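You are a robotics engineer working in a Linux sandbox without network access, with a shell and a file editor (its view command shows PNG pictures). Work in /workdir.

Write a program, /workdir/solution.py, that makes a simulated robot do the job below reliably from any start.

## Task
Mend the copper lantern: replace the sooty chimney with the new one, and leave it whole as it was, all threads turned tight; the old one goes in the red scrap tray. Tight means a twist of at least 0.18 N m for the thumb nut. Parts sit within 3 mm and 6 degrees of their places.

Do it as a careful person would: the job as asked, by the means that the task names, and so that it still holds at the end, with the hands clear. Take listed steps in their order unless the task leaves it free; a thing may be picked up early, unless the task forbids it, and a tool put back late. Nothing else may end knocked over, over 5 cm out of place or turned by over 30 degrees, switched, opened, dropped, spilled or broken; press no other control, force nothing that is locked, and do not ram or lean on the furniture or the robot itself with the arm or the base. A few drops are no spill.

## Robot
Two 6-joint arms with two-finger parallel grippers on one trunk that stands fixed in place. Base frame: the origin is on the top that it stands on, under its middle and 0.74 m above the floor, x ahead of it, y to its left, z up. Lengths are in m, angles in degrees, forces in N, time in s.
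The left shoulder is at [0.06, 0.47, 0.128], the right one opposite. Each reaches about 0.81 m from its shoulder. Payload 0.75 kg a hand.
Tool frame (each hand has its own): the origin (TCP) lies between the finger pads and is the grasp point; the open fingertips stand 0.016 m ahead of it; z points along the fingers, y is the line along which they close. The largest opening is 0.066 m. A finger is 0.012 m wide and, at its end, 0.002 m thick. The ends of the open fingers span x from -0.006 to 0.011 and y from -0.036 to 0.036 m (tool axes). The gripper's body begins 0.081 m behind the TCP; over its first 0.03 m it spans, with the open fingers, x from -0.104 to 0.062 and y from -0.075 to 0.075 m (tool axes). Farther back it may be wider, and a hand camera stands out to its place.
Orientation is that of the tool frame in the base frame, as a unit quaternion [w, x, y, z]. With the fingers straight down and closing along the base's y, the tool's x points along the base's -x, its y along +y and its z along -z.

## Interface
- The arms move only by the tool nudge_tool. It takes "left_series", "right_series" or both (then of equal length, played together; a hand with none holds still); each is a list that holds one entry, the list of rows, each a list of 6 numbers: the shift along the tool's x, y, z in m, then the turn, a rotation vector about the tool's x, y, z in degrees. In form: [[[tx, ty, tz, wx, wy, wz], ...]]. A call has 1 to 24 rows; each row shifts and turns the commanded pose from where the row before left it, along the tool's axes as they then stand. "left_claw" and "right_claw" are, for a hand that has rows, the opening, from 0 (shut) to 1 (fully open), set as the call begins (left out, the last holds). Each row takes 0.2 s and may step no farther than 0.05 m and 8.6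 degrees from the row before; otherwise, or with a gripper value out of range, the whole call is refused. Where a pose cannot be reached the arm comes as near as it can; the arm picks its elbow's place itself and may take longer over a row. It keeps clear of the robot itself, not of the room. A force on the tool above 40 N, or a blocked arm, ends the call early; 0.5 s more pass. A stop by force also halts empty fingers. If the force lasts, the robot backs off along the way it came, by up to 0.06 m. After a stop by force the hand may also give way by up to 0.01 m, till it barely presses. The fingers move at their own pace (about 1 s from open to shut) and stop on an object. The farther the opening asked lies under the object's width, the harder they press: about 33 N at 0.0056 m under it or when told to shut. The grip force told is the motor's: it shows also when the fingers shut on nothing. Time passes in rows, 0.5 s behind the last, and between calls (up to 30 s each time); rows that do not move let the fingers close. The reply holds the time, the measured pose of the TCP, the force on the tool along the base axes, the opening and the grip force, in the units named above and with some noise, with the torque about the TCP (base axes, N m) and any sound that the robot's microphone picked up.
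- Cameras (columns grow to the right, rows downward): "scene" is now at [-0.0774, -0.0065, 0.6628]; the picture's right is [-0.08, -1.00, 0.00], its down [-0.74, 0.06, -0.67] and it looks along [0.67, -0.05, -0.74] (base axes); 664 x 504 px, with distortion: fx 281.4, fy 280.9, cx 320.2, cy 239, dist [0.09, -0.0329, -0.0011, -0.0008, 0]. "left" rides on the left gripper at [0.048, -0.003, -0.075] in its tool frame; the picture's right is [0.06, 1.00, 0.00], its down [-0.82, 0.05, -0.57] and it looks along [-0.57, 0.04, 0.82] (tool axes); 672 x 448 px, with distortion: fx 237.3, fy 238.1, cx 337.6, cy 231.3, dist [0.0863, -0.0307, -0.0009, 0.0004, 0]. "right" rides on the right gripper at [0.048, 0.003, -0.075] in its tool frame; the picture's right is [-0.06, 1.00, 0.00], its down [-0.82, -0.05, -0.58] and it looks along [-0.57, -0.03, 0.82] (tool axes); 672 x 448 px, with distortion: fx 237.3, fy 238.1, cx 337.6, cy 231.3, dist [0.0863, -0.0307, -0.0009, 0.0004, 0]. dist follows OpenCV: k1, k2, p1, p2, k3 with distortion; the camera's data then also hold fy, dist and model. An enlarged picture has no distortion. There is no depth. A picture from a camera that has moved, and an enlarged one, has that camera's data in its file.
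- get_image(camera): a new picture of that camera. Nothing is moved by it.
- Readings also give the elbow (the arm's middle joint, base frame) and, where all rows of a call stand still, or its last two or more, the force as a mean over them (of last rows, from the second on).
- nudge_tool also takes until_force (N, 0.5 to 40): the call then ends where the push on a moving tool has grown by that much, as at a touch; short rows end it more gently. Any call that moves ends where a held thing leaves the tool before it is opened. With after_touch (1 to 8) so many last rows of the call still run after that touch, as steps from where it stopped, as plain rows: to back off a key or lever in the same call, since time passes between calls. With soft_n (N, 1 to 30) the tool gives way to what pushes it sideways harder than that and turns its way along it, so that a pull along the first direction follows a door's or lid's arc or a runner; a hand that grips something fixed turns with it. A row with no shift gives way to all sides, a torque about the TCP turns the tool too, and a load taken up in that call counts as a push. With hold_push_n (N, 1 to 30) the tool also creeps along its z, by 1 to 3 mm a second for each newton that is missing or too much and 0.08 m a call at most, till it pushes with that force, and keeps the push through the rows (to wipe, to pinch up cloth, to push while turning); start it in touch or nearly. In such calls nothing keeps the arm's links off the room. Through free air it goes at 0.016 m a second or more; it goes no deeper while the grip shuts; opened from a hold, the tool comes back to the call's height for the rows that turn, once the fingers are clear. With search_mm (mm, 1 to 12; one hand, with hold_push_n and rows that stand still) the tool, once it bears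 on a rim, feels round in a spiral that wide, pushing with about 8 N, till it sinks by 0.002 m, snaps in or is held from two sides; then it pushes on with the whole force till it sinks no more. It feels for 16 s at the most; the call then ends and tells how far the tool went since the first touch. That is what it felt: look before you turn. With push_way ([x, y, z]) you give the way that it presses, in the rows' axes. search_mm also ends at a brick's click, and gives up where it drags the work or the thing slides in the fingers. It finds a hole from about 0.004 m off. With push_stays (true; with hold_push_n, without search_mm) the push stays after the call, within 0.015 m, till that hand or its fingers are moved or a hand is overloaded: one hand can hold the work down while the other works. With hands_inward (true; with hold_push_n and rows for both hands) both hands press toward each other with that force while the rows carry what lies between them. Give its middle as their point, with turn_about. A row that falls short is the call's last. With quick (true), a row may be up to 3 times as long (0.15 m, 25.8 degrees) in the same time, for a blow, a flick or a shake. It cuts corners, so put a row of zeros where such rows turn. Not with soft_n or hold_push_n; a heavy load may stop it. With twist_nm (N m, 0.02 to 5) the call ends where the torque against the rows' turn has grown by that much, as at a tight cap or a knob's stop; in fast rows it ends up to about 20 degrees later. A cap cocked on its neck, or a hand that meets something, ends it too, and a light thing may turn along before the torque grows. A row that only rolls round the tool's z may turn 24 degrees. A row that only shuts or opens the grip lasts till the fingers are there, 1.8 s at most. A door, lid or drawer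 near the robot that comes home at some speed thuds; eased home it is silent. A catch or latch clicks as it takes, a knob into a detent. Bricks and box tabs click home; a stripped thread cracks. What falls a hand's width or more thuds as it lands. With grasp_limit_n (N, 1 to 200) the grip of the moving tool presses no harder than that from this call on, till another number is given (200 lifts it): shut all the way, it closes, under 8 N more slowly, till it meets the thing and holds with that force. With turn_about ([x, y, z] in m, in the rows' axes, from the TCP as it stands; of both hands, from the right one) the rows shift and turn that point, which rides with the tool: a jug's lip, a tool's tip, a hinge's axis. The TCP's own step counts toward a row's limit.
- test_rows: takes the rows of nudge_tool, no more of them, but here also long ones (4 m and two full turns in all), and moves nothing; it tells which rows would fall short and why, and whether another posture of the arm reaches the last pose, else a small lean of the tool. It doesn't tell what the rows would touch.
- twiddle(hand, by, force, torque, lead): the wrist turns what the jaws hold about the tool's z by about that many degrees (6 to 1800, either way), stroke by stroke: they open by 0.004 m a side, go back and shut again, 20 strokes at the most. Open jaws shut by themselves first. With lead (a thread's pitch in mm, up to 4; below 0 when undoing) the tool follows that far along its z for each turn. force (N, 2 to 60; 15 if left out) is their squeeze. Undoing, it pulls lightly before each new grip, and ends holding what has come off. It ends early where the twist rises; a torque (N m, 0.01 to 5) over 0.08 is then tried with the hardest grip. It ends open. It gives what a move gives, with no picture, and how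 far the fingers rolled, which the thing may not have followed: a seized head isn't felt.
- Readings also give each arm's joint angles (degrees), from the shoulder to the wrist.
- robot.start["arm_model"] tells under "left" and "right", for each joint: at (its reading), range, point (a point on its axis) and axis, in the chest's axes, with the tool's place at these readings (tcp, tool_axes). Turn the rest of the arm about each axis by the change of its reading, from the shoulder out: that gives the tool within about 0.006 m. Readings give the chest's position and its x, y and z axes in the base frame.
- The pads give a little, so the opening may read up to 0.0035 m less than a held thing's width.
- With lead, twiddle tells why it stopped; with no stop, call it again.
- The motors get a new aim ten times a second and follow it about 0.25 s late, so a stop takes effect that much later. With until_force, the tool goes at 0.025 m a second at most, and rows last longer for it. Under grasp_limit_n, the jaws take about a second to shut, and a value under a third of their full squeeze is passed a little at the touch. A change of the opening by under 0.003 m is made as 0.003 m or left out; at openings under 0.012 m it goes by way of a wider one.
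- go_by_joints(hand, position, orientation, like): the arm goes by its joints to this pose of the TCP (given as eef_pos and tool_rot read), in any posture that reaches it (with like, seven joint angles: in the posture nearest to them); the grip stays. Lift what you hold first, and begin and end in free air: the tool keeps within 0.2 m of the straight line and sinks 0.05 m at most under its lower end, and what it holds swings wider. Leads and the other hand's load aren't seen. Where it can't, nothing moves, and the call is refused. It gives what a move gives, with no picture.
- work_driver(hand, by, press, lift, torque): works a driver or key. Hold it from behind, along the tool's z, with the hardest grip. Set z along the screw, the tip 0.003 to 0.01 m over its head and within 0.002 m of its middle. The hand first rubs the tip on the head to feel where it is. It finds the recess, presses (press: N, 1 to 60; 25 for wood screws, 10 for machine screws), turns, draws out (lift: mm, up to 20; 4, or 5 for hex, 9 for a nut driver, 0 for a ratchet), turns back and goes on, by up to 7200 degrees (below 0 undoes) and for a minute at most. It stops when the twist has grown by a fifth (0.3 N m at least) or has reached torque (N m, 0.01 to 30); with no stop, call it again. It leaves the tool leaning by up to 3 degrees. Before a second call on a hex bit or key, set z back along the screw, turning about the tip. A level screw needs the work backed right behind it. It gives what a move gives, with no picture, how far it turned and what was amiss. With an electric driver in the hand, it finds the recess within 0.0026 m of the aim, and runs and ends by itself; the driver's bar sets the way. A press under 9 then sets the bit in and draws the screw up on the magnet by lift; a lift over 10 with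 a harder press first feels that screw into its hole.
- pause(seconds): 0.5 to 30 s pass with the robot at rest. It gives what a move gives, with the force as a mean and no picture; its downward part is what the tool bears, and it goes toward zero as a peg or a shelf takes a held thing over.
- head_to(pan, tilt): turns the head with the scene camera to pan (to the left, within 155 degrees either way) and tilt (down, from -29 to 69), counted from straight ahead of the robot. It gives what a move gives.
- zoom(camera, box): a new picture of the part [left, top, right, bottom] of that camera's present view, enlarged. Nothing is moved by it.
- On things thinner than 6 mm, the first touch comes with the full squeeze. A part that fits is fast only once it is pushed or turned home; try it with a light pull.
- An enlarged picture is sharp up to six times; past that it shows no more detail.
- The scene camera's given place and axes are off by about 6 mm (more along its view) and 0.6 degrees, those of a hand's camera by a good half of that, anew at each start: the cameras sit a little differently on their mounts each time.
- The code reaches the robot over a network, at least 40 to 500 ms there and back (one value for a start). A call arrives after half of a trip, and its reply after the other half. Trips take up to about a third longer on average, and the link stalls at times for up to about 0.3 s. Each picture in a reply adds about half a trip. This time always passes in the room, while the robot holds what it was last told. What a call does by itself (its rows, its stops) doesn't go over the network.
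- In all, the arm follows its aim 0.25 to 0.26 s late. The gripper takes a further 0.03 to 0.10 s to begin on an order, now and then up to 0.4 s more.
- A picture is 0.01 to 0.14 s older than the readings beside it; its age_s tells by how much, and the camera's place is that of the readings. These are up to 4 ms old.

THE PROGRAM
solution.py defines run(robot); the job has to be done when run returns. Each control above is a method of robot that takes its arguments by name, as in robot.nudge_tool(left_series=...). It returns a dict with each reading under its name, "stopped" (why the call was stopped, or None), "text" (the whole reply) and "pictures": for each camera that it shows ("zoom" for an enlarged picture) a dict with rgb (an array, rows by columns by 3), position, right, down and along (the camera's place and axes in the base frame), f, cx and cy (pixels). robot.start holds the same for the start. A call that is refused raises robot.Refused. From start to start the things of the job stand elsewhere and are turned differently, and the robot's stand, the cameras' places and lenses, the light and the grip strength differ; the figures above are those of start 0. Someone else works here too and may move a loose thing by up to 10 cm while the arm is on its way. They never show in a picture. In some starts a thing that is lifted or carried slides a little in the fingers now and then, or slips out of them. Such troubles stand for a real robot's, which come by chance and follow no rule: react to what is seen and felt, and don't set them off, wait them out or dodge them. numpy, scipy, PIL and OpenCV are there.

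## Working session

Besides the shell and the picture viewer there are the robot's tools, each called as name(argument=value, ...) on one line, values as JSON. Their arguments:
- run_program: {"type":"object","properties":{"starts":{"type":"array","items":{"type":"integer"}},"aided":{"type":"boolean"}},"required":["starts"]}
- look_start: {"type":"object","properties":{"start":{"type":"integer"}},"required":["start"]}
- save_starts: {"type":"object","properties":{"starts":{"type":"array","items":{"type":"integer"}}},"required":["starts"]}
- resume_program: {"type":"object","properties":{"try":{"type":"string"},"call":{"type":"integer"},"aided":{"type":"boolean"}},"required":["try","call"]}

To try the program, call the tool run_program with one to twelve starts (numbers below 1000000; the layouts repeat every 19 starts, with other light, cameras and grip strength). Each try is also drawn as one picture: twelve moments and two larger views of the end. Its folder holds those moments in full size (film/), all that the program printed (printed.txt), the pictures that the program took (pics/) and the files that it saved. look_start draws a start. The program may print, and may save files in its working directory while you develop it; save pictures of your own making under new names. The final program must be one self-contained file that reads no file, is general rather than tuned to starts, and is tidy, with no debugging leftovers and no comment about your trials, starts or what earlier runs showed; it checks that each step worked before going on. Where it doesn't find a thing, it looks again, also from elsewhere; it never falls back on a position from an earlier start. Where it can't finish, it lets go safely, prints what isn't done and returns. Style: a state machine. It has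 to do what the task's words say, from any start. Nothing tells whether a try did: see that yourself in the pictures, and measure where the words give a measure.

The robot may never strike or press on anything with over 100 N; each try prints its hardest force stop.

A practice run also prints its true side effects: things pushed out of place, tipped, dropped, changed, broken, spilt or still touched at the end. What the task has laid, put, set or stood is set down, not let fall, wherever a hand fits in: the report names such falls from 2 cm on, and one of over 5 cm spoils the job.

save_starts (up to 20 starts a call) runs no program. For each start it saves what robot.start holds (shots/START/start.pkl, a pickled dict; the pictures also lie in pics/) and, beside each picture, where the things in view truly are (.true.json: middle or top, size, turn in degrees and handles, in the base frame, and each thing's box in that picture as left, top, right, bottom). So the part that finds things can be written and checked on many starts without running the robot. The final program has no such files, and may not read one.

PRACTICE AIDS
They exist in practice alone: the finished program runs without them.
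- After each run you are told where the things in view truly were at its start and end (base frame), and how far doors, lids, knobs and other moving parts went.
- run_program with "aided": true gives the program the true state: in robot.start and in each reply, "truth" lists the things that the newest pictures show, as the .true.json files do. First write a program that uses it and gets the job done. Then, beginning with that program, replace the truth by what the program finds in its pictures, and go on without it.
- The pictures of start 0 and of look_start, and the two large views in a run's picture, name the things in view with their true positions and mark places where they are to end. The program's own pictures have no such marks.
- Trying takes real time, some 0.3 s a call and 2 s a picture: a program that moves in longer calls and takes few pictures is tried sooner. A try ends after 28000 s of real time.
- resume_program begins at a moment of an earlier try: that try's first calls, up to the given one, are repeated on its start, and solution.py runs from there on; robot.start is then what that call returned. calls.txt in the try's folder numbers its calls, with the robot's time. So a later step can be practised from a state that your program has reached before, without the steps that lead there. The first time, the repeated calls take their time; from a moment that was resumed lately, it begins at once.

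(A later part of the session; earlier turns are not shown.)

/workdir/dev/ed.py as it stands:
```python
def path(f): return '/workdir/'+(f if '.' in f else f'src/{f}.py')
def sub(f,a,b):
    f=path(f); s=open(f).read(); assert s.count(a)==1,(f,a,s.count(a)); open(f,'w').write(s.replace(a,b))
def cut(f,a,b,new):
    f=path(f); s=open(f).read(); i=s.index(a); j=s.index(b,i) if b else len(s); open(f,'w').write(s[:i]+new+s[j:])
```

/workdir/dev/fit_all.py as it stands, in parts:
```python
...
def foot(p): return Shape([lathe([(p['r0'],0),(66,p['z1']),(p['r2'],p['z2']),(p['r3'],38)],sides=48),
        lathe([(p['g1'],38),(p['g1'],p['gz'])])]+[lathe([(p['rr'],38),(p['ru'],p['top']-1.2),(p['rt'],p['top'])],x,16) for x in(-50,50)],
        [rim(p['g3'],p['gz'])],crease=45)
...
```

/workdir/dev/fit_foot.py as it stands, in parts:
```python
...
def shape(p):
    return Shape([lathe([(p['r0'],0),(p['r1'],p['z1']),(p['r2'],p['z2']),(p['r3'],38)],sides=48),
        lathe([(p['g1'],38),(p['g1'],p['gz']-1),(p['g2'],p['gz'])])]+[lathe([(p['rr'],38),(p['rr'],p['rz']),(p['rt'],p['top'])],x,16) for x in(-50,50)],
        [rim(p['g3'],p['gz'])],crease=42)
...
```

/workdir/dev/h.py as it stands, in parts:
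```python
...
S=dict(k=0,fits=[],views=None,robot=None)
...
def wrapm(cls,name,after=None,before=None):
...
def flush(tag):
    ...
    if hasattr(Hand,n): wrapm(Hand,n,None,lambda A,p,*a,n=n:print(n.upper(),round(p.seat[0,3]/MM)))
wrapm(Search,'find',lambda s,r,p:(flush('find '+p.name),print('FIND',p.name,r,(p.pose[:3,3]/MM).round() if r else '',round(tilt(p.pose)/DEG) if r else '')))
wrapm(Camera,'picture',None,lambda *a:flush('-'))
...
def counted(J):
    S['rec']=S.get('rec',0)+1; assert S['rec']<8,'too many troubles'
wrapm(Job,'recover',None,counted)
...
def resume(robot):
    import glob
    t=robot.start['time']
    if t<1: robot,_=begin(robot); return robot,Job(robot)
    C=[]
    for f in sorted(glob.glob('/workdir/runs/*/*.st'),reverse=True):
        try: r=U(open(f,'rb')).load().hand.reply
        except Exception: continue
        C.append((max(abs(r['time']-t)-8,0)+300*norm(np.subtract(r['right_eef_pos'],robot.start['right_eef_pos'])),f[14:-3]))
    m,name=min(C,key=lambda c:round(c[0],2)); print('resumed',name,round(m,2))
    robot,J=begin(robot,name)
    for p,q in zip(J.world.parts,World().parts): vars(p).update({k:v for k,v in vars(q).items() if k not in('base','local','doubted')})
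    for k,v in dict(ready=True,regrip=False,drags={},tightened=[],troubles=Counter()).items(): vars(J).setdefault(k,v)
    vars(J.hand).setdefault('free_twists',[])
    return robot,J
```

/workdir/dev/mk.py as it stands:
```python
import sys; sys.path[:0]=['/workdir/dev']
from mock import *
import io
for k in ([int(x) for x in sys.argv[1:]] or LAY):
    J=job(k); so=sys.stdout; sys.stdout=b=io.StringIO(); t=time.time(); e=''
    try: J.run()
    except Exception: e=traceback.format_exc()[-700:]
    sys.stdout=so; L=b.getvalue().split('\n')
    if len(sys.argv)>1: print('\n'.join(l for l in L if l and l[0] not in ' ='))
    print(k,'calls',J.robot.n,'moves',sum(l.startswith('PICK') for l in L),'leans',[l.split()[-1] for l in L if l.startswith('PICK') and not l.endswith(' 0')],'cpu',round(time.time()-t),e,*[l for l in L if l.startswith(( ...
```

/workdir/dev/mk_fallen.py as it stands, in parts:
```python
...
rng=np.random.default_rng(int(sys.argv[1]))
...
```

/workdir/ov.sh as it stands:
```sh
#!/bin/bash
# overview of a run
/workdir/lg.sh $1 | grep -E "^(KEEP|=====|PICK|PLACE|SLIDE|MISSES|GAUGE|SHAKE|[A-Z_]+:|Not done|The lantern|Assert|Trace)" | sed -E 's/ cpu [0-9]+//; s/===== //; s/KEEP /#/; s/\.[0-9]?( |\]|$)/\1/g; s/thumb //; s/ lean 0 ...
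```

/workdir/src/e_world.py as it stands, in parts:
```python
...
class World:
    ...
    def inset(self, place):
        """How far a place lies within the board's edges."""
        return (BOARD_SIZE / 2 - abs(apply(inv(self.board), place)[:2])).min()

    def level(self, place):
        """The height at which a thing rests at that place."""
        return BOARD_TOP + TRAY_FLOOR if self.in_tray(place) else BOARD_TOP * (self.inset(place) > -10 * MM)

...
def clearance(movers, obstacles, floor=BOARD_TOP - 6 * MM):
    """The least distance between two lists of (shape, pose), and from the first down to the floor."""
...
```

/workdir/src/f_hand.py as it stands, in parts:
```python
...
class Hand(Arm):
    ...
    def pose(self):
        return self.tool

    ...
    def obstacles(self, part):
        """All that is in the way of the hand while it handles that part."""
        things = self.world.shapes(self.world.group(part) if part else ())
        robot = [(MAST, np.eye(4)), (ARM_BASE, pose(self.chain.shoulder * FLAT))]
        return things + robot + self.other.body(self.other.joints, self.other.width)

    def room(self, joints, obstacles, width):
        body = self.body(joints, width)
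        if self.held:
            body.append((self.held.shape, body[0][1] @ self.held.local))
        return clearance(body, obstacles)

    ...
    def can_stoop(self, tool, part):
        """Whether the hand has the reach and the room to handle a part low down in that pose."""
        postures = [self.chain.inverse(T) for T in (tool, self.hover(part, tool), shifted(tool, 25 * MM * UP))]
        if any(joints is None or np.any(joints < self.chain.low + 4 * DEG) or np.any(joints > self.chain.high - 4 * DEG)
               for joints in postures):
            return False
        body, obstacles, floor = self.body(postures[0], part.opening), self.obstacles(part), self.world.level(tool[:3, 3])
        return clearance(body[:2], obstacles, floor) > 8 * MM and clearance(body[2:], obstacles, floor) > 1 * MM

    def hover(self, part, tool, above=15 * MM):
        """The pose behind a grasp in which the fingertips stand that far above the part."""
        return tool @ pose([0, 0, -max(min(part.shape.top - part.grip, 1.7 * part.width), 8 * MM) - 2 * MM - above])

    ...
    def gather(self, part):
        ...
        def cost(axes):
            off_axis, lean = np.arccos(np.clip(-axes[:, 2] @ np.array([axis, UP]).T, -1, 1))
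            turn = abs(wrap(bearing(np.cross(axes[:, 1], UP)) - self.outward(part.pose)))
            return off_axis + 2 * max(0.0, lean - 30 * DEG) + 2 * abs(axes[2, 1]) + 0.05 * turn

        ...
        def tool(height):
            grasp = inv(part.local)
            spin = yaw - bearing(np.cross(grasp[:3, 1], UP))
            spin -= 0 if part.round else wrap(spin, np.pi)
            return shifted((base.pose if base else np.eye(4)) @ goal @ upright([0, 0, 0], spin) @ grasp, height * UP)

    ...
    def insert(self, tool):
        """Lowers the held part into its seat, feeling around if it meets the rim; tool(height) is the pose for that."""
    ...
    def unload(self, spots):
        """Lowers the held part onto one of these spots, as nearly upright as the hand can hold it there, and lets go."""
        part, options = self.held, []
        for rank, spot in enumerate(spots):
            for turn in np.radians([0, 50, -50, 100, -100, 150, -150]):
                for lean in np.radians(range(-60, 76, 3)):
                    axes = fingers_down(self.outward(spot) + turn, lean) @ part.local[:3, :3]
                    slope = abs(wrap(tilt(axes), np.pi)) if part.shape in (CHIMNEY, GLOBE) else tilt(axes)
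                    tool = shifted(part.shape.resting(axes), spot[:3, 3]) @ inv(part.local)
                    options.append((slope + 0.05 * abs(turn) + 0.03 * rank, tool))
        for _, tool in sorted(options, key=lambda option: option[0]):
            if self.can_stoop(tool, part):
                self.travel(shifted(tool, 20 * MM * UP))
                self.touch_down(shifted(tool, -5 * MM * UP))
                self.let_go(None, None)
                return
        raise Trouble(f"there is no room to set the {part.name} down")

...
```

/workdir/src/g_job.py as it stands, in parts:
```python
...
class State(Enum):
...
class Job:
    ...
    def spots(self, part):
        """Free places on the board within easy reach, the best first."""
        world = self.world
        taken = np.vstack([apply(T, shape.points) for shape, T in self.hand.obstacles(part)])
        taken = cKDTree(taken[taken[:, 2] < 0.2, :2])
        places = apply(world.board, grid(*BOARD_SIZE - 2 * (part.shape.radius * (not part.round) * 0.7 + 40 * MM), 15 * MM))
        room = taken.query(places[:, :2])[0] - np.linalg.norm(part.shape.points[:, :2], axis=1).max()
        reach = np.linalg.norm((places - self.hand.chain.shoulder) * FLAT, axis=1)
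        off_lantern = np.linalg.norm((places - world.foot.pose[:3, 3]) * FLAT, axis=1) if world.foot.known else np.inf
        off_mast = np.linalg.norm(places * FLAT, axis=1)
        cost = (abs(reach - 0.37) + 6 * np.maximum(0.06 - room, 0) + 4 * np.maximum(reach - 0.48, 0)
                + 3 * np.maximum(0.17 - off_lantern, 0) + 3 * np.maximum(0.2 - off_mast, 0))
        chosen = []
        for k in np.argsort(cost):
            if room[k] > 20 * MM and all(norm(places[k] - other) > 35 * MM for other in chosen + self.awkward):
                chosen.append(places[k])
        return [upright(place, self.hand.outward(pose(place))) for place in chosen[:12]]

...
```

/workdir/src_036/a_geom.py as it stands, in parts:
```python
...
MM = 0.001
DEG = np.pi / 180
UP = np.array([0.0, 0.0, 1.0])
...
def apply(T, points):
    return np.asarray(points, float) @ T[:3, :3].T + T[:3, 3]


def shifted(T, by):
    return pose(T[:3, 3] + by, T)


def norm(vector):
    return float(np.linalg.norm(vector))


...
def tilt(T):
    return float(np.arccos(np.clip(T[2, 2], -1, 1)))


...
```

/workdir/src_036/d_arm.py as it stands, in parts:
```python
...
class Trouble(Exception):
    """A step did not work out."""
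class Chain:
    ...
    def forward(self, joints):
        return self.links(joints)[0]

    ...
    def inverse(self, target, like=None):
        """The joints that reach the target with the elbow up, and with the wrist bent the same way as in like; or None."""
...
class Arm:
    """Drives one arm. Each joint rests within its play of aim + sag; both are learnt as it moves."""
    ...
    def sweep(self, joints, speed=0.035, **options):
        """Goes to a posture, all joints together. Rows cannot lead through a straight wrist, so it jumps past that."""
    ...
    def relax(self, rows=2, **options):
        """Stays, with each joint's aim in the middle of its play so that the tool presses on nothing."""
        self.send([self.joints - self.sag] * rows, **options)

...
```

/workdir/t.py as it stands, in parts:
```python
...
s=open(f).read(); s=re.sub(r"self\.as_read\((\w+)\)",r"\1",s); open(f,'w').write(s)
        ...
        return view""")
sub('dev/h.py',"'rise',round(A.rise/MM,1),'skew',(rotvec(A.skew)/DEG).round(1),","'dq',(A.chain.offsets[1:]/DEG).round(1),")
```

```bash
cd /workdir && python - <<'E'
import sys; sys.path.insert(0,'dev')
from ed import *
cut('f_hand','''        postures = [self.chain.inverse(T) for T in (tool, self.hover''','''    def hover(self''','''        obstacles, floor = self.obstacles(part), self.world.level(tool[:3, 3])
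        for T in (tool, self.hover(part, tool), shifted(tool, 25 * MM * UP)):
            joints = self.chain.inverse(T)
            if joints is None or min(*(joints - self.chain.low), *(self.chain.high - joints)) < 4 * DEG:
                return False
            body = self.body(joints, part.opening)
            if clearance(body[:2], obstacles, floor) < 8 * MM or clearance(body[2:], obstacles, floor) < 1 * MM:
                return False
        return True

''')
sub('f_hand','2 * max(0.0, lean - 30 * DEG)','2 * max(0.0, lean - 36 * DEG)')
sub('f_hand','slope + 0.05 * abs(turn) + 0.03 * rank','slope + 0.15 * abs(turn) + 0.03 * rank')
sub('g_job','''        cost = (abs(reach - 0.37) + 6''','''        rolls_off = 0.5 * off_mast * (1 if part.round else -0.3)
        cost = (abs(reach - 0.37) + rolls_off + 6''')
sub('g_job','''"""Free places on the board within easy reach, the best first."""''','''"""Free places on the board within easy reach, the best first; for what can roll, those on the robot's side."""''')
sub('dev/h.py','''wrapm(Search,'find',lambda s,r,p:(flush('find '+p.name),print('FIND',p.name,r,(p.pose[:3,3]/MM).round() if r else '',round(tilt(p.pose)/DEG) if r else '')))''',
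'''def truths(p):
    t=S['robot'].last.get('truth'); t=t['things'] if isinstance(t,dict) else t or []
    return [f"{(np.array(x['centre'])/MM).round().astype(int)} t{x.get('tilt')}" for x in t if 'centre' in x and p.name in x['name'] and 'leaf' not in x['name']]
wrapm(Search,'find',lambda s,r,p:(flush('find '+p.name),print('FIND','hand' if isinstance(s.camera,Hand) else 'head',f"o{S['k']-1}",p.name,r,*([(apply(p.pose,p.shape.middle)/MM).round().astype(int),f't{tilt(p.pose)/DEG:.0f}'] if r else []),'true',*truths(p))))
wrapm(Hand,'gather',lambda A,r,p:print('GATHER',p.name,'lean',round(np.arccos(-A.tool[2,2])/DEG),'w',A.width))
wrapm(Hand,'let_go',None,lambda A,l,b:l is None and print('UNLOADED',A.held.name,(A.held.pose[:3,3]/MM).round(),'tilt',round(tilt(A.held.pose)/DEG)))''')
sub('dev/h.py',"assert S['rec']<8,","assert S['rec']<S.get('most',10),")
sub('dev/h.py',"if k not in('base','local','doubted')","if k not in('base','local','doubted','fallen','yaw')")
sub('ov.sh','PICK|PLACE|','PICK|PLACE|GREMLIN|GATHER|UNLOADED|')
E
cat > gremlin.py <<'E'
import sys; sys.path[:0]=['/workdir/dev']
from h import *
G=dict(doom=None,n=0)
def picked(A,r,part,grasp):
    G['doom']=G['rng'].uniform(.01,.36) if A.held and not part.fallen and G['rng'].random()<(.3 if G.get('last') is part else .6) else None
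wrapm(Hand,'pick_up',picked)
follow=Arm.follow
def spoil(A,track,**o):
    if A.held and G['doom'] is not None and traceback.extract_stack()[-2].name=='sweep':
        P=np.array([A.chain.forward(j)[:3,3] for j in [A.joints]+list(track)]); d=np.cumsum(np.linalg.norm(np.diff(P,axis=0),axis=1))
        if d[-1]>G['doom']:
            follow(A,track[:int(np.searchsorted(d,G['doom']))+1],**o); G['doom']=None; rng=G['rng']; turned=0
            if rng.random()<.45:
                for _ in range(20):
                    j=A.joints+np.r_[0,0,0,rng.uniform(-60,60),rng.uniform(-60,30),0]*DEG
                    if np.all((j>A.chain.low)&(j<A.chain.high)) and j[4]>15*DEG and A.joints[4]>15*DEG and min(A.room(A.joints+s*(j-A.joints),A.obstacles(A.held),A.width) for s in(.2,.4,.6,.8,1))>.008 and A.world.inset(A.chain.forward(j)[:3,3])>.06:
                        A.sweep(j); turned=1; break
            print('GREMLIN',A.held.name,(A.held.pose[:3,3]/MM).round(),'tilt',round(tilt(A.held.pose)/DEG),'off foot',round(norm((A.held.pose-A.world.foot.pose)[:2,3])/MM))
            G['last']=A.held; A.relax(3,opening=A.width+8*MM); A.relax(5,opening=0); G['n']+=1
            raise Trouble(f"gremlin {G['n']}")
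        G['doom']-=d[-1]
    follow(A,track,**o)
Arm.follow=spoil
def run(robot):
    G.update(doom=None,n=0,rng=np.random.default_rng(int(robot.start['pictures']['scene']['rgb'].sum())))
    robot,J=resume(robot); S['most']=24
    def stop(): raise AssertionError('enough')
    J.__class__.run_down=lambda J:stop()
    try: J.run(State.DECIDE if J.ready else State.PREPARE)
    except Exception: flush('end'); print(traceback.format_exc()[-1500:])
E
python dev/mk_fallen.py 0 > /tmp/a.txt 2>&1 & python dev/mk.py 7 12 > /tmp/b.txt 2>&1; wait; cat /tmp/a.txt | tr -s ' ' | cut -c1-200; grep -E "^PLACE|calls|: " /tmp/b.txt | cut -c1-150 | tr -s ' ' | grep -v lantern; rm -f *.st
```

```text
new 90 at [ 187. -399.] lv 0.01 reach 0.15 top 98 pick lean 35 side -0 q [-26. 69. 149.] -> lean 48 q [ -0. 107. -0.] tilt 7 13s []
new 90 at [341. 64.] lv 0.01 reach 0.60 top 22 the hand cannot get at the fallen new chimney 2s []
globe 90 at [125. 19.] lv 0.0 reach 0.49 top 34 pick lean 20 side -0 q [ -9. 99. -27.] -> lean 69 q [ 83. 70. -154.] tilt 1 9s []
cowl 110 at [ -46. -192.] lv 0.01 reach 0.30 top 85 pick lean 35 side 0 q [-32. 71. -45.] -> lean 57 q [ -0. -34. -0.] tilt 18 8s []
cowl 170 at [ 389. -114.] lv 0.01 reach 0.49 top 84 pick lean 20 side -2 q [-18. 84. 117.] -> lean 48 q [ -0. 107. -0.] tilt 102 13s []
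yoke 105 at [ 319. -261.] lv 0.01 reach 0.33 top 99 pick lean 30 side -0 q [-34. 60. 123.] -> lean 45 q [-0. 99. -0.] tilt 30 5s []
yoke 105 at [273. 192.] lv 0.0 reach 0.70 top -97 the hand cannot get at the fallen yoke 0s []
yoke 105 at [ 279. -245.] lv 0.01 reach 0.31 top -59 pick lean 35 side -0 q [22. 80. 31.] -> lean 60 q [-75. 63. 155.] tilt 10 5s []
nut 38 at [116. -13.] lv 0.0 reach 0.46 top 74 pick lean 3 side -0 q [ -3. 65. 109.] -> lean 36 q [-0. 91. -0.] tilt 1 12s []
nut 90 at [ 154. -141.] lv 0.01 reach 0.34 top -139 pick lean 35 side 0 q [ 55. 37. -104.] -> lean 42 q [-0. 97. -0.] tilt 13 8s []
nut 180 at [ 83. -46.] lv 0.0 reach 0.42 top 175 pick lean 35 side -0 q [ 27. 8. -32.] -> lean 42 q [-0. 98. -0.] tilt 103 10s []
nut 180 at [ 376. -175.] lv 0.01 reach 0.43 top 77 pick lean 35 side 0 q [-15. 10. 18.] -> lean 42 q [-0. 98. -0.] tilt 103 10s []
PLACE thumb nut [ 109. -159. 10.] None yaw 0
PLACE thumb nut [ 4. -202. 10.] None yaw 0
PLACE yoke [ 234. -261. 10.] None yaw 0
PLACE cowl [ 372. -188. 10.] None yaw 0
PLACE globe [ 108. -264. 10.] None yaw 0
PLACE sooty chimney [-23. 10. 4.] scrap tray yaw -5
PLACE new chimney [ 172. -200. 10.] None yaw -20
7 calls 582 moves 13 leans ['5', '20'] cpu 100 
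PLACE thumb nut [ 116. -172. 10.] None yaw 0
PLACE thumb nut [ 325. -233. 10.] None yaw 0
PLACE yoke [431. -63. 10.] None yaw 0
PLACE cowl [ 209. -245. 10.] None yaw 0
PLACE globe [116. -88. 10.] None yaw 0
PLACE sooty chimney [ 378. -180. 10.] None yaw 0
PLACE new chimney [ 283. -276. 10.] None yaw -50
PLACE sooty chimney [-23. -10. 4.] scrap tray yaw -3
12 calls 645 moves 14 leans ['35', '55'] cpu 110 
```

```bash
cd /workdir && python - <<'E'
import sys; sys.path.insert(0,'dev')
from ed import *
sub('f_hand','''min(*(joints - self.chain.low), *(self.chain.high - joints)) < 4 * DEG:''','''min(*(joints - self.chain.low), *(self.chain.high - joints), abs(joints[4]) / 4) < 4 * DEG:''')
E
python dev/mk_fallen.py 1 | tr -s ' ' | cut -c1-200 | tail -4; cp gremlin.py solution.py; cat dev/limit
```

```text
nut 38 at [ 329. -205.] lv 0.01 reach 0.38 top -0 pick lean 28 side -0 q [ 0. 92. 0.] -> lean 9 q [ 0. 40. -0.] tilt 1 7s []
nut 90 at [291. 17.] lv 0.01 reach 0.54 top 86 the hand cannot get at the fallen thumb nut 2s []
nut 180 at [ 53. -265.] lv 0.01 reach 0.20 top -107 pick lean 35 side 0 q [-1. 80. -2.] -> lean 54 q [ -0. -32. -0.] tilt 91 6s []
nut 180 at [ 31. -228.] lv 0.01 reach 0.24 top 30 pick lean 35 side -0 q [ 4. 84. 5.] -> lean 54 q [ -0. -32. 0.] tilt 91 6s []
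2300
```

run_program(starts=[3,6,7,10,11,13,15,17,18,20,8,12], aided=true)

```text
start 3: the program ran to its end; ended at 899 s after 485 calls; force stops 0; side effects: ln chimney old was dropped, not set down; picture: runs/037_start3/film.png
truly, at the start (base frame, m): new chimney middle [0.232, 0.058, 0.046], turned 8.0 degrees; ribbed amber globe middle [0.255, -0.071, 0.093], turned 45.0 degrees; copper cowl middle [0.255, -0.071, 0.152], turned 45.0 degrees; brass yoke middle [0.255, -0.071, 0.189], turned 45.0 degrees; thumb nut middle [0.219, -0.106, 0.184], turned 45.0 degrees; thumb nut middle [0.29, -0.035, 0.184], turned 45.0 degrees; sooty chimney middle [0.255, -0.071, 0.084], turned 45.0 degrees; scrap top [0.416, 0.033, 0.014], turned 23.0 degrees; lantern leaflet middle [0.313, 0.351, 0.133], turned 49.0 degrees; lantern foot middle [0.255, -0.071, 0.1], turned 45.0 degrees; grey work board middle [0.283, -0.099, 0.005], turned 45.0 degrees; red scrap tray middle [0.416, 0.033, 0.023], turned 23.0 degrees
truly, at the end (base frame, m): new chimney middle [0.232, 0.058, 0.046], turned 8.0 degrees; ribbed amber globe middle [0.208, -0.325, 0.055], turned 22.0 degrees; copper cowl middle [0.348, -0.211, 0.03], turned 20.0 degrees; brass yoke middle [0.126, -0.262, 0.027], turned 69.0 degrees; thumb nut middle [0.067, -0.159, 0.018], turned 6.0 degrees; thumb nut middle [0.246, -0.231, 0.018], turned 14.0 degrees; sooty chimney middle [0.024, -0.327, 0.015], turned 34.0 degrees; scrap top [0.416, 0.033, 0.014], turned 23.0 degrees; lantern leaflet middle [0.313, 0.351, 0.133], turned 49.0 degrees

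start 6: the program ran to its end; ended at 350 s after 227 calls; force stops 0; side effects: ln nut1 on the floor; picture: runs/037_start6/film.png
truly, at the start (base frame, m): new chimney middle [0.39, 0.066, 0.046], turned 75.0 degrees; ribbed amber globe middle [0.255, -0.071, 0.093], turned 45.0 degrees; copper cowl middle [0.255, -0.071, 0.152], turned 45.0 degrees; brass yoke middle [0.255, -0.071, 0.189], turned 45.0 degrees; thumb nut middle [0.219, -0.106, 0.184], turned 45.0 degrees; thumb nut middle [0.29, -0.035, 0.184], turned 45.0 degrees; sooty chimney middle [0.255, -0.071, 0.084], turned 45.0 degrees; scrap top [0.481, 0.014, 0.014], turned 45.0 degrees; lantern leaflet middle [0.278, 0.369, 0.133], turned 57.0 degrees
truly, at the end (base frame, m): new chimney middle [0.39, 0.066, 0.046], turned 75.0 degrees; ribbed amber globe middle [0.255, -0.071, 0.093], turned 45.0 degrees; copper cowl middle [0.255, -0.071, 0.152], turned 45.0 degrees; brass yoke middle [0.255, -0.071, 0.189], turned 45.0 degrees; thumb nut middle [0.219, -0.106, 0.184], turned 45.0 degrees; sooty chimney middle [0.255, -0.071, 0.084], turned 45.0 degrees; scrap top [0.481, 0.014, 0.014], turned 45.0 degrees; lantern leaflet middle [0.278, 0.369, 0.133], turned 57.0 degrees

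start 7: the program ran to its end; ended at 751 s after 469 calls; force stops 0; side effects: ln globe broken; picture: runs/037_start7/film.png
truly, at the start (base frame, m): new chimney middle [0.311, 0.081, 0.046], turned -114.0 degrees; ribbed amber globe middle [0.255, -0.071, 0.093], turned 45.0 degrees; copper cowl middle [0.255, -0.071, 0.152], turned 45.0 degrees; brass yoke middle [0.255, -0.071, 0.189], turned 45.0 degrees; thumb nut middle [0.219, -0.106, 0.184], turned 45.0 degrees; thumb nut middle [0.29, -0.035, 0.184], turned 45.0 degrees; sooty chimney middle [0.255, -0.071, 0.084], turned 45.0 degrees; scrap top [0.406, -0.004, 0.014], turned 59.0 degrees; lantern foot middle [0.255, -0.071, 0.1], turned 45.0 degrees; grey work board middle [0.283, -0.099, 0.005], turned 45.0 degrees; red scrap tray middle [0.406, -0.004, 0.023], turned 59.0 degrees; lantern leaflet middle [0.297, 0.351, 0.133], turned 46.0 degrees
truly, at the end (base frame, m): new chimney middle [0.311, 0.081, 0.046], turned -114.0 degrees; ribbed amber globe middle [-5.199, -3.77, -60.72], turned -6.0 degrees; copper cowl middle [0.104, -0.162, 0.03], turned 64.0 degrees; brass yoke middle [0.334, -0.186, 0.027], turned 14.0 degrees; thumb nut middle [0.342, 0.015, 0.018], turned -124.0 degrees; thumb nut middle [0.43, -0.11, 0.018], turned -166.0 degrees; sooty chimney middle [0.255, -0.071, 0.084], turned 45.0 degrees; scrap top [0.408, -0.003, 0.014], turned 60.0 degrees; lantern leaflet middle [0.297, 0.351, 0.133], turned 46.0 degrees

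start 10: the program ran to its end; ended at 517 s after 313 calls; force stops 0; side effects: ln nut1 on the floor; picture: runs/037_start10/film.png
truly, at the start (base frame, m): new chimney middle [0.416, 0.104, 0.046], turned 59.0 degrees; ribbed amber globe middle [0.255, -0.071, 0.093], turned 45.0 degrees; copper cowl middle [0.255, -0.071, 0.152], turned 45.0 degrees; brass yoke middle [0.255, -0.071, 0.189], turned 45.0 degrees; thumb nut middle [0.219, -0.106, 0.184], turned 45.0 degrees; thumb nut middle [0.29, -0.035, 0.184], turned 45.0 degrees; sooty chimney middle [0.255, -0.071, 0.084], turned 45.0 degrees; scrap top [0.481, 0.014, 0.014], turned 45.0 degrees; lantern foot middle [0.255, -0.071, 0.1], turned 45.0 degrees; grey work board middle [0.283, -0.099, 0.005], turned 45.0 degrees; lantern leaflet middle [0.316, 0.376, 0.133], turned 36.0 degrees; red scrap tray middle [0.481, 0.014, 0.023], turned 45.0 degrees
truly, at the end (base frame, m): new chimney middle [0.416, 0.104, 0.046], turned 59.0 degrees; ribbed amber globe middle [0.255, -0.071, 0.093], turned 45.0 degrees; copper cowl middle [0.255, -0.071, 0.152], turned 45.0 degrees; brass yoke middle [0.255, -0.071, 0.189], turned 45.0 degrees; thumb nut middle [0.219, -0.106, 0.184], turned 45.0 degrees; thumb nut middle [-1.89, -0.942, -0.727], turned 25.0 degrees; sooty chimney middle [0.255, -0.071, 0.084], turned 45.0 degrees; scrap top [0.481, 0.014, 0.014], turned 45.0 degrees; lantern leaflet middle [0.316, 0.376, 0.133], turned 36.0 degrees

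start 11: the program ran to its end; ended at 2301 s after 1524 calls; force stops 0; side effects: ln nut0 is still touched; picture: runs/037_start11/film.png
truly, at the start (base frame, m): new chimney middle [0.348, 0.106, 0.046], turned -179.0 degrees; ribbed amber globe middle [0.255, -0.071, 0.093], turned 45.0 degrees; copper cowl middle [0.255, -0.071, 0.152], turned 45.0 degrees; brass yoke middle [0.255, -0.071, 0.189], turned 45.0 degrees; thumb nut middle [0.219, -0.106, 0.184], turned 45.0 degrees; thumb nut middle [0.29, -0.035, 0.184], turned 45.0 degrees; sooty chimney middle [0.255, -0.071, 0.084], turned 45.0 degrees; scrap top [0.481, 0.014, 0.014], turned 45.0 degrees; lantern leaflet middle [0.268, 0.362, 0.133], turned 50.0 degrees
truly, at the end (base frame, m): new chimney middle [0.255, -0.07, 0.084], turned -87.0 degrees; ribbed amber globe middle [0.255, -0.07, 0.093], turned 29.0 degrees; copper cowl middle [0.255, -0.07, 0.152], turned 82.0 degrees; brass yoke middle [0.256, -0.069, 0.19], turned 45.0 degrees; thumb nut middle [0.116, -0.174, 0.032], turned 171.0 degrees; thumb nut middle [0.323, -0.162, 0.018], turned 35.0 degrees; sooty chimney middle [0.474, -0.008, 0.05], turned 29.0 degrees; scrap top [0.483, 0.015, 0.014], turned 44.0 degrees; lantern foot middle [0.255, -0.07, 0.1], turned 45.0 degrees; grey work board middle [0.283, -0.099, 0.005], turned 45.0 degrees; lantern leaflet middle [0.268, 0.362, 0.133], turned 50.0 degrees; red scrap tray middle [0.483, 0.015, 0.023], turned 44.0 degrees

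start 13: the program ran to its end; ended at 737 s after 418 calls; force stops 0; side effects: none; picture: runs/037_start13/film.png
truly, at the start (base frame, m): new chimney middle [0.266, 0.103, 0.046], turned -159.0 degrees; ribbed amber globe middle [0.255, -0.071, 0.093], turned 45.0 degrees; copper cowl middle [0.255, -0.071, 0.152], turned 45.0 degrees; brass yoke middle [0.255, -0.071, 0.189], turned 45.0 degrees; thumb nut middle [0.219, -0.106, 0.184], turned 45.0 degrees; thumb nut middle [0.29, -0.035, 0.184], turned 45.0 degrees; sooty chimney middle [0.255, -0.071, 0.084], turned 45.0 degrees; scrap top [0.417, 0.011, 0.014], turned 114.0 degrees; lantern foot middle [0.255, -0.071, 0.1], turned 45.0 degrees; red scrap tray middle [0.417, 0.011, 0.023], turned 114.0 degrees; grey work board middle [0.283, -0.099, 0.005], turned 45.0 degrees; lantern leaflet middle [0.285, 0.393, 0.133], turned 51.0 degrees
truly, at the end (base frame, m): new chimney middle [0.266, 0.103, 0.046], turned -159.0 degrees; ribbed amber globe middle [0.255, -0.071, 0.093], turned 46.0 degrees; copper cowl middle [0.083, -0.188, 0.034], turned 80.0 degrees; brass yoke middle [0.232, -0.273, 0.027], turned 48.0 degrees; thumb nut middle [0.204, -0.138, 0.018], turned 2.0 degrees; thumb nut middle [0.114, -0.163, 0.018], turned 2.0 degrees; sooty chimney middle [0.255, -0.071, 0.084], turned 46.0 degrees; scrap top [0.417, 0.011, 0.014], turned 114.0 degrees; lantern leaflet middle [0.285, 0.393, 0.133], turned 51.0 degrees

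start 15: the program ran to its end; ended at 334 s after 203 calls; force stops 0; side effects: ln nut1 on the floor; picture: runs/037_start15/film.png
truly, at the start (base frame, m): new chimney middle [0.375, 0.093, 0.046], turned 40.0 degrees; ribbed amber globe middle [0.255, -0.071, 0.093], turned 45.0 degrees; copper cowl middle [0.255, -0.071, 0.152], turned 45.0 degrees; brass yoke middle [0.255, -0.071, 0.189], turned 45.0 degrees; thumb nut middle [0.219, -0.106, 0.184], turned 45.0 degrees; thumb nut middle [0.29, -0.035, 0.184], turned 45.0 degrees; sooty chimney middle [0.255, -0.071, 0.084], turned 45.0 degrees; scrap top [0.481, 0.014, 0.014], turned 45.0 degrees; lantern foot middle [0.255, -0.071, 0.1], turned 45.0 degrees; grey work board middle [0.283, -0.099, 0.005], turned 45.0 degrees; red scrap tray middle [0.481, 0.014, 0.023], turned 45.0 degrees; lantern leaflet middle [0.264, 0.394, 0.133], turned 57.0 degrees
truly, at the end (base frame, m): new chimney middle [0.375, 0.093, 0.046], turned 40.0 degrees; ribbed amber globe middle [0.255, -0.071, 0.093], turned 45.0 degrees; copper cowl middle [0.255, -0.071, 0.152], turned 45.0 degrees; brass yoke middle [0.255, -0.071, 0.189], turned 45.0 degrees; thumb nut middle [0.219, -0.106, 0.184], turned 45.0 degrees; thumb nut middle [1.286, -1.982, -0.727], turned -59.0 degrees; sooty chimney middle [0.255, -0.071, 0.084], turned 45.0 degrees; scrap top [0.481, 0.014, 0.014], turned 45.0 degrees; lantern leaflet middle [0.264, 0.394, 0.133], turned 57.0 degrees

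start 17: the program ran to its end; ended at 1636 s after 897 calls; force stops 0; side effects: none; picture: runs/037_start17/film.png
truly, at the start (base frame, m): new chimney middle [0.281, 0.088, 0.046], turned -122.0 degrees; ribbed amber globe middle [0.255, -0.071, 0.093], turned 45.0 degrees; copper cowl middle [0.255, -0.071, 0.152], turned 45.0 degrees; brass yoke middle [0.255, -0.071, 0.189], turned 45.0 degrees; thumb nut middle [0.219, -0.106, 0.184], turned 45.0 degrees; thumb nut middle [0.29, -0.035, 0.184], turned 45.0 degrees; sooty chimney middle [0.255, -0.071, 0.084], turned 45.0 degrees; scrap top [0.42, 0.028, 0.014], turned 148.0 degrees; lantern foot middle [0.255, -0.071, 0.1], turned 45.0 degrees; red scrap tray middle [0.42, 0.028, 0.023], turned 148.0 degrees; grey work board middle [0.283, -0.099, 0.005], turned 45.0 degrees; lantern leaflet middle [0.276, 0.358, 0.133], turned 39.0 degrees
truly, at the end (base frame, m): new chimney middle [0.254, -0.07, 0.084], turned 114.0 degrees; ribbed amber globe middle [0.255, -0.071, 0.093], turned 47.0 degrees; copper cowl middle [0.255, -0.07, 0.152], turned 44.0 degrees; brass yoke middle [0.254, -0.07, 0.189], turned 45.0 degrees; thumb nut middle [0.219, -0.107, 0.19], turned 153.0 degrees; thumb nut middle [0.199, -0.135, 0.018], turned -19.0 degrees; sooty chimney middle [0.395, 0.033, 0.05], turned -142.0 degrees; scrap top [0.42, 0.028, 0.014], turned 148.0 degrees; lantern foot middle [0.254, -0.071, 0.1], turned 45.0 degrees; grey work board middle [0.283, -0.099, 0.005], turned 45.0 degrees; lantern leaflet middle [0.276, 0.358, 0.133], turned 39.0 degrees; red scrap tray middle [0.42, 0.028, 0.023], turned 148.0 degrees

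start 18: the program ran to its end; ended at 1422 s after 882 calls; force stops 0; side effects: none; picture: runs/037_start18/film.png
truly, at the start (base frame, m): new chimney middle [0.322, 0.027, 0.046], turned 7.0 degrees; ribbed amber globe middle [0.255, -0.071, 0.093], turned 45.0 degrees; copper cowl middle [0.255, -0.071, 0.152], turned 45.0 degrees; brass yoke middle [0.255, -0.071, 0.189], turned 45.0 degrees; thumb nut middle [0.219, -0.106, 0.184], turned 45.0 degrees; thumb nut middle [0.29, -0.035, 0.184], turned 45.0 degrees; sooty chimney middle [0.255, -0.071, 0.084], turned 45.0 degrees; scrap top [0.481, 0.014, 0.014], turned 45.0 degrees; lantern foot middle [0.255, -0.071, 0.1], turned 45.0 degrees; grey work board middle [0.283, -0.099, 0.005], turned 45.0 degrees; red scrap tray middle [0.481, 0.014, 0.023], turned 45.0 degrees; lantern leaflet middle [0.288, 0.409, 0.133], turned 48.0 degrees
truly, at the end (base frame, m): new chimney middle [0.255, -0.071, 0.084], turned 53.0 degrees; ribbed amber globe middle [0.255, -0.071, 0.093], turned 43.0 degrees; copper cowl middle [0.089, -0.17, 0.034], turned 79.0 degrees; brass yoke middle [0.229, -0.242, 0.027], turned 53.0 degrees; thumb nut middle [0.107, -0.205, 0.018], turned 9.0 degrees; thumb nut middle [0.352, -0.074, 0.018], turned -121.0 degrees; sooty chimney middle [0.469, -0.013, 0.05], turned 15.0 degrees; scrap top [0.481, 0.014, 0.014], turned 45.0 degrees; lantern leaflet middle [0.288, 0.409, 0.133], turned 48.0 degrees

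start 20: the program ran to its end; ended at 2112 s after 1124 calls; force stops 0; side effects: ln chimney old broken; ln chimney old was dropped, not set down; picture: runs/037_start20/film.png
truly, at the start (base frame, m): new chimney middle [0.392, 0.112, 0.046], turned 92.0 degrees; ribbed amber globe middle [0.255, -0.071, 0.093], turned 45.0 degrees; copper cowl middle [0.255, -0.071, 0.152], turned 45.0 degrees; brass yoke middle [0.255, -0.071, 0.189], turned 45.0 degrees; thumb nut middle [0.219, -0.106, 0.184], turned 45.0 degrees; thumb nut middle [0.29, -0.035, 0.184], turned 45.0 degrees; sooty chimney middle [0.255, -0.071, 0.084], turned 45.0 degrees; scrap top [0.481, 0.014, 0.014], turned 45.0 degrees; lantern foot middle [0.255, -0.071, 0.1], turned 45.0 degrees; lantern leaflet middle [0.315, 0.393, 0.133], turned 46.0 degrees; grey work board middle [0.283, -0.099, 0.005], turned 45.0 degrees; red scrap tray middle [0.481, 0.014, 0.023], turned 45.0 degrees
truly, at the end (base frame, m): new chimney middle [0.257, -0.072, 0.084], turned 71.0 degrees; ribbed amber globe middle [0.207, 0.128, 0.029], turned -100.0 degrees; copper cowl middle [0.013, -0.196, 0.03], turned 83.0 degrees; brass yoke middle [0.235, -0.265, 0.027], turned 53.0 degrees; thumb nut middle [0.111, -0.337, 0.018], turned -43.0 degrees; thumb nut middle [0.107, -0.166, 0.018], turned 24.0 degrees; sooty chimney middle [-4.541, -4.426, -60.724], turned 5.0 degrees; scrap top [0.481, 0.014, 0.014], turned 45.0 degrees; lantern leaflet middle [0.312, 0.396, 0.133], turned 45.0 degrees

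start 8: the program ran to its end; ended at 868 s after 495 calls; force stops 0; side effects: ln fount was pushed out of place; picture: runs/037_start8/film.png
truly, at the start (base frame, m): new chimney middle [0.18, -0.062, 0.046], turned -47.0 degrees; ribbed amber globe middle [0.29, -0.035, 0.093], turned 45.0 degrees; copper cowl middle [0.29, -0.035, 0.152], turned 45.0 degrees; brass yoke middle [0.29, -0.035, 0.189], turned 45.0 degrees; thumb nut middle [0.255, -0.071, 0.184], turned 45.0 degrees; thumb nut middle [0.325, 0.0, 0.184], turned 45.0 degrees; sooty chimney middle [0.29, -0.035, 0.084], turned 45.0 degrees; scrap top [0.413, 0.151, 0.014], turned 127.0 degrees; lantern foot middle [0.29, -0.035, 0.1], turned 45.0 degrees; grey work board middle [0.318, -0.064, 0.005], turned 45.0 degrees; red scrap tray middle [0.413, 0.151, 0.023], turned 127.0 degrees; lantern leaflet middle [0.363, 0.399, 0.133], turned 44.0 degrees
truly, at the end (base frame, m): new chimney middle [0.18, -0.062, 0.046], turned -46.0 degrees; ribbed amber globe middle [0.173, -0.112, 0.058], turned 77.0 degrees; copper cowl middle [0.37, -0.189, 0.03], turned 49.0 degrees; brass yoke middle [0.229, -0.257, 0.027], turned 43.0 degrees; thumb nut middle [0.056, -0.155, 0.017], turned 79.0 degrees; thumb nut middle [0.125, -0.051, 0.018], turned 11.0 degrees; sooty chimney middle [0.26, -0.081, 0.084], turned 67.0 degrees; scrap top [0.413, 0.151, 0.014], turned 127.0 degrees; lantern leaflet middle [0.363, 0.399, 0.133], turned 44.0 degrees

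start 12: the program ran to its end; ended at 1173 s after 594 calls; force stops 0; side effects: ln cowl on the floor; ln fount was pushed out of place; picture: runs/037_start12/film.png
truly, at the start (base frame, m): new chimney middle [0.418, 0.097, 0.046], turned -168.0 degrees; ribbed amber globe middle [0.325, 0.0, 0.093], turned 45.0 degrees; copper cowl middle [0.325, 0.0, 0.152], turned 45.0 degrees; brass yoke middle [0.325, 0.0, 0.189], turned 45.0 degrees; thumb nut middle [0.29, -0.035, 0.184], turned 45.0 degrees; thumb nut middle [0.361, 0.035, 0.184], turned 45.0 degrees; sooty chimney middle [0.325, 0.0, 0.084], turned 45.0 degrees; scrap top [0.552, 0.085, 0.014], turned 45.0 degrees; lantern foot middle [0.325, 0.0, 0.1], turned 45.0 degrees; grey work board middle [0.354, -0.028, 0.005], turned 45.0 degrees; lantern leaflet middle [0.367, 0.416, 0.133], turned 48.0 degrees; red scrap tray middle [0.552, 0.085, 0.023], turned 45.0 degrees
truly, at the end (base frame, m): new chimney middle [0.418, 0.097, 0.046], turned -168.0 degrees; ribbed amber globe middle [0.25, -0.082, 0.093], turned 48.0 degrees; copper cowl middle [0.005, -0.726, -0.716], turned -152.0 degrees; brass yoke middle [0.418, -0.071, 0.027], turned 47.0 degrees; thumb nut middle [0.112, -0.164, 0.018], turned -11.0 degrees; thumb nut middle [0.31, -0.237, 0.017], turned 177.0 degrees; sooty chimney middle [0.251, -0.081, 0.084], turned 47.0 degrees; scrap top [0.551, 0.085, 0.014], turned 45.0 degrees; lantern leaflet middle [0.367, 0.416, 0.133], turned 48.0 degrees
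```

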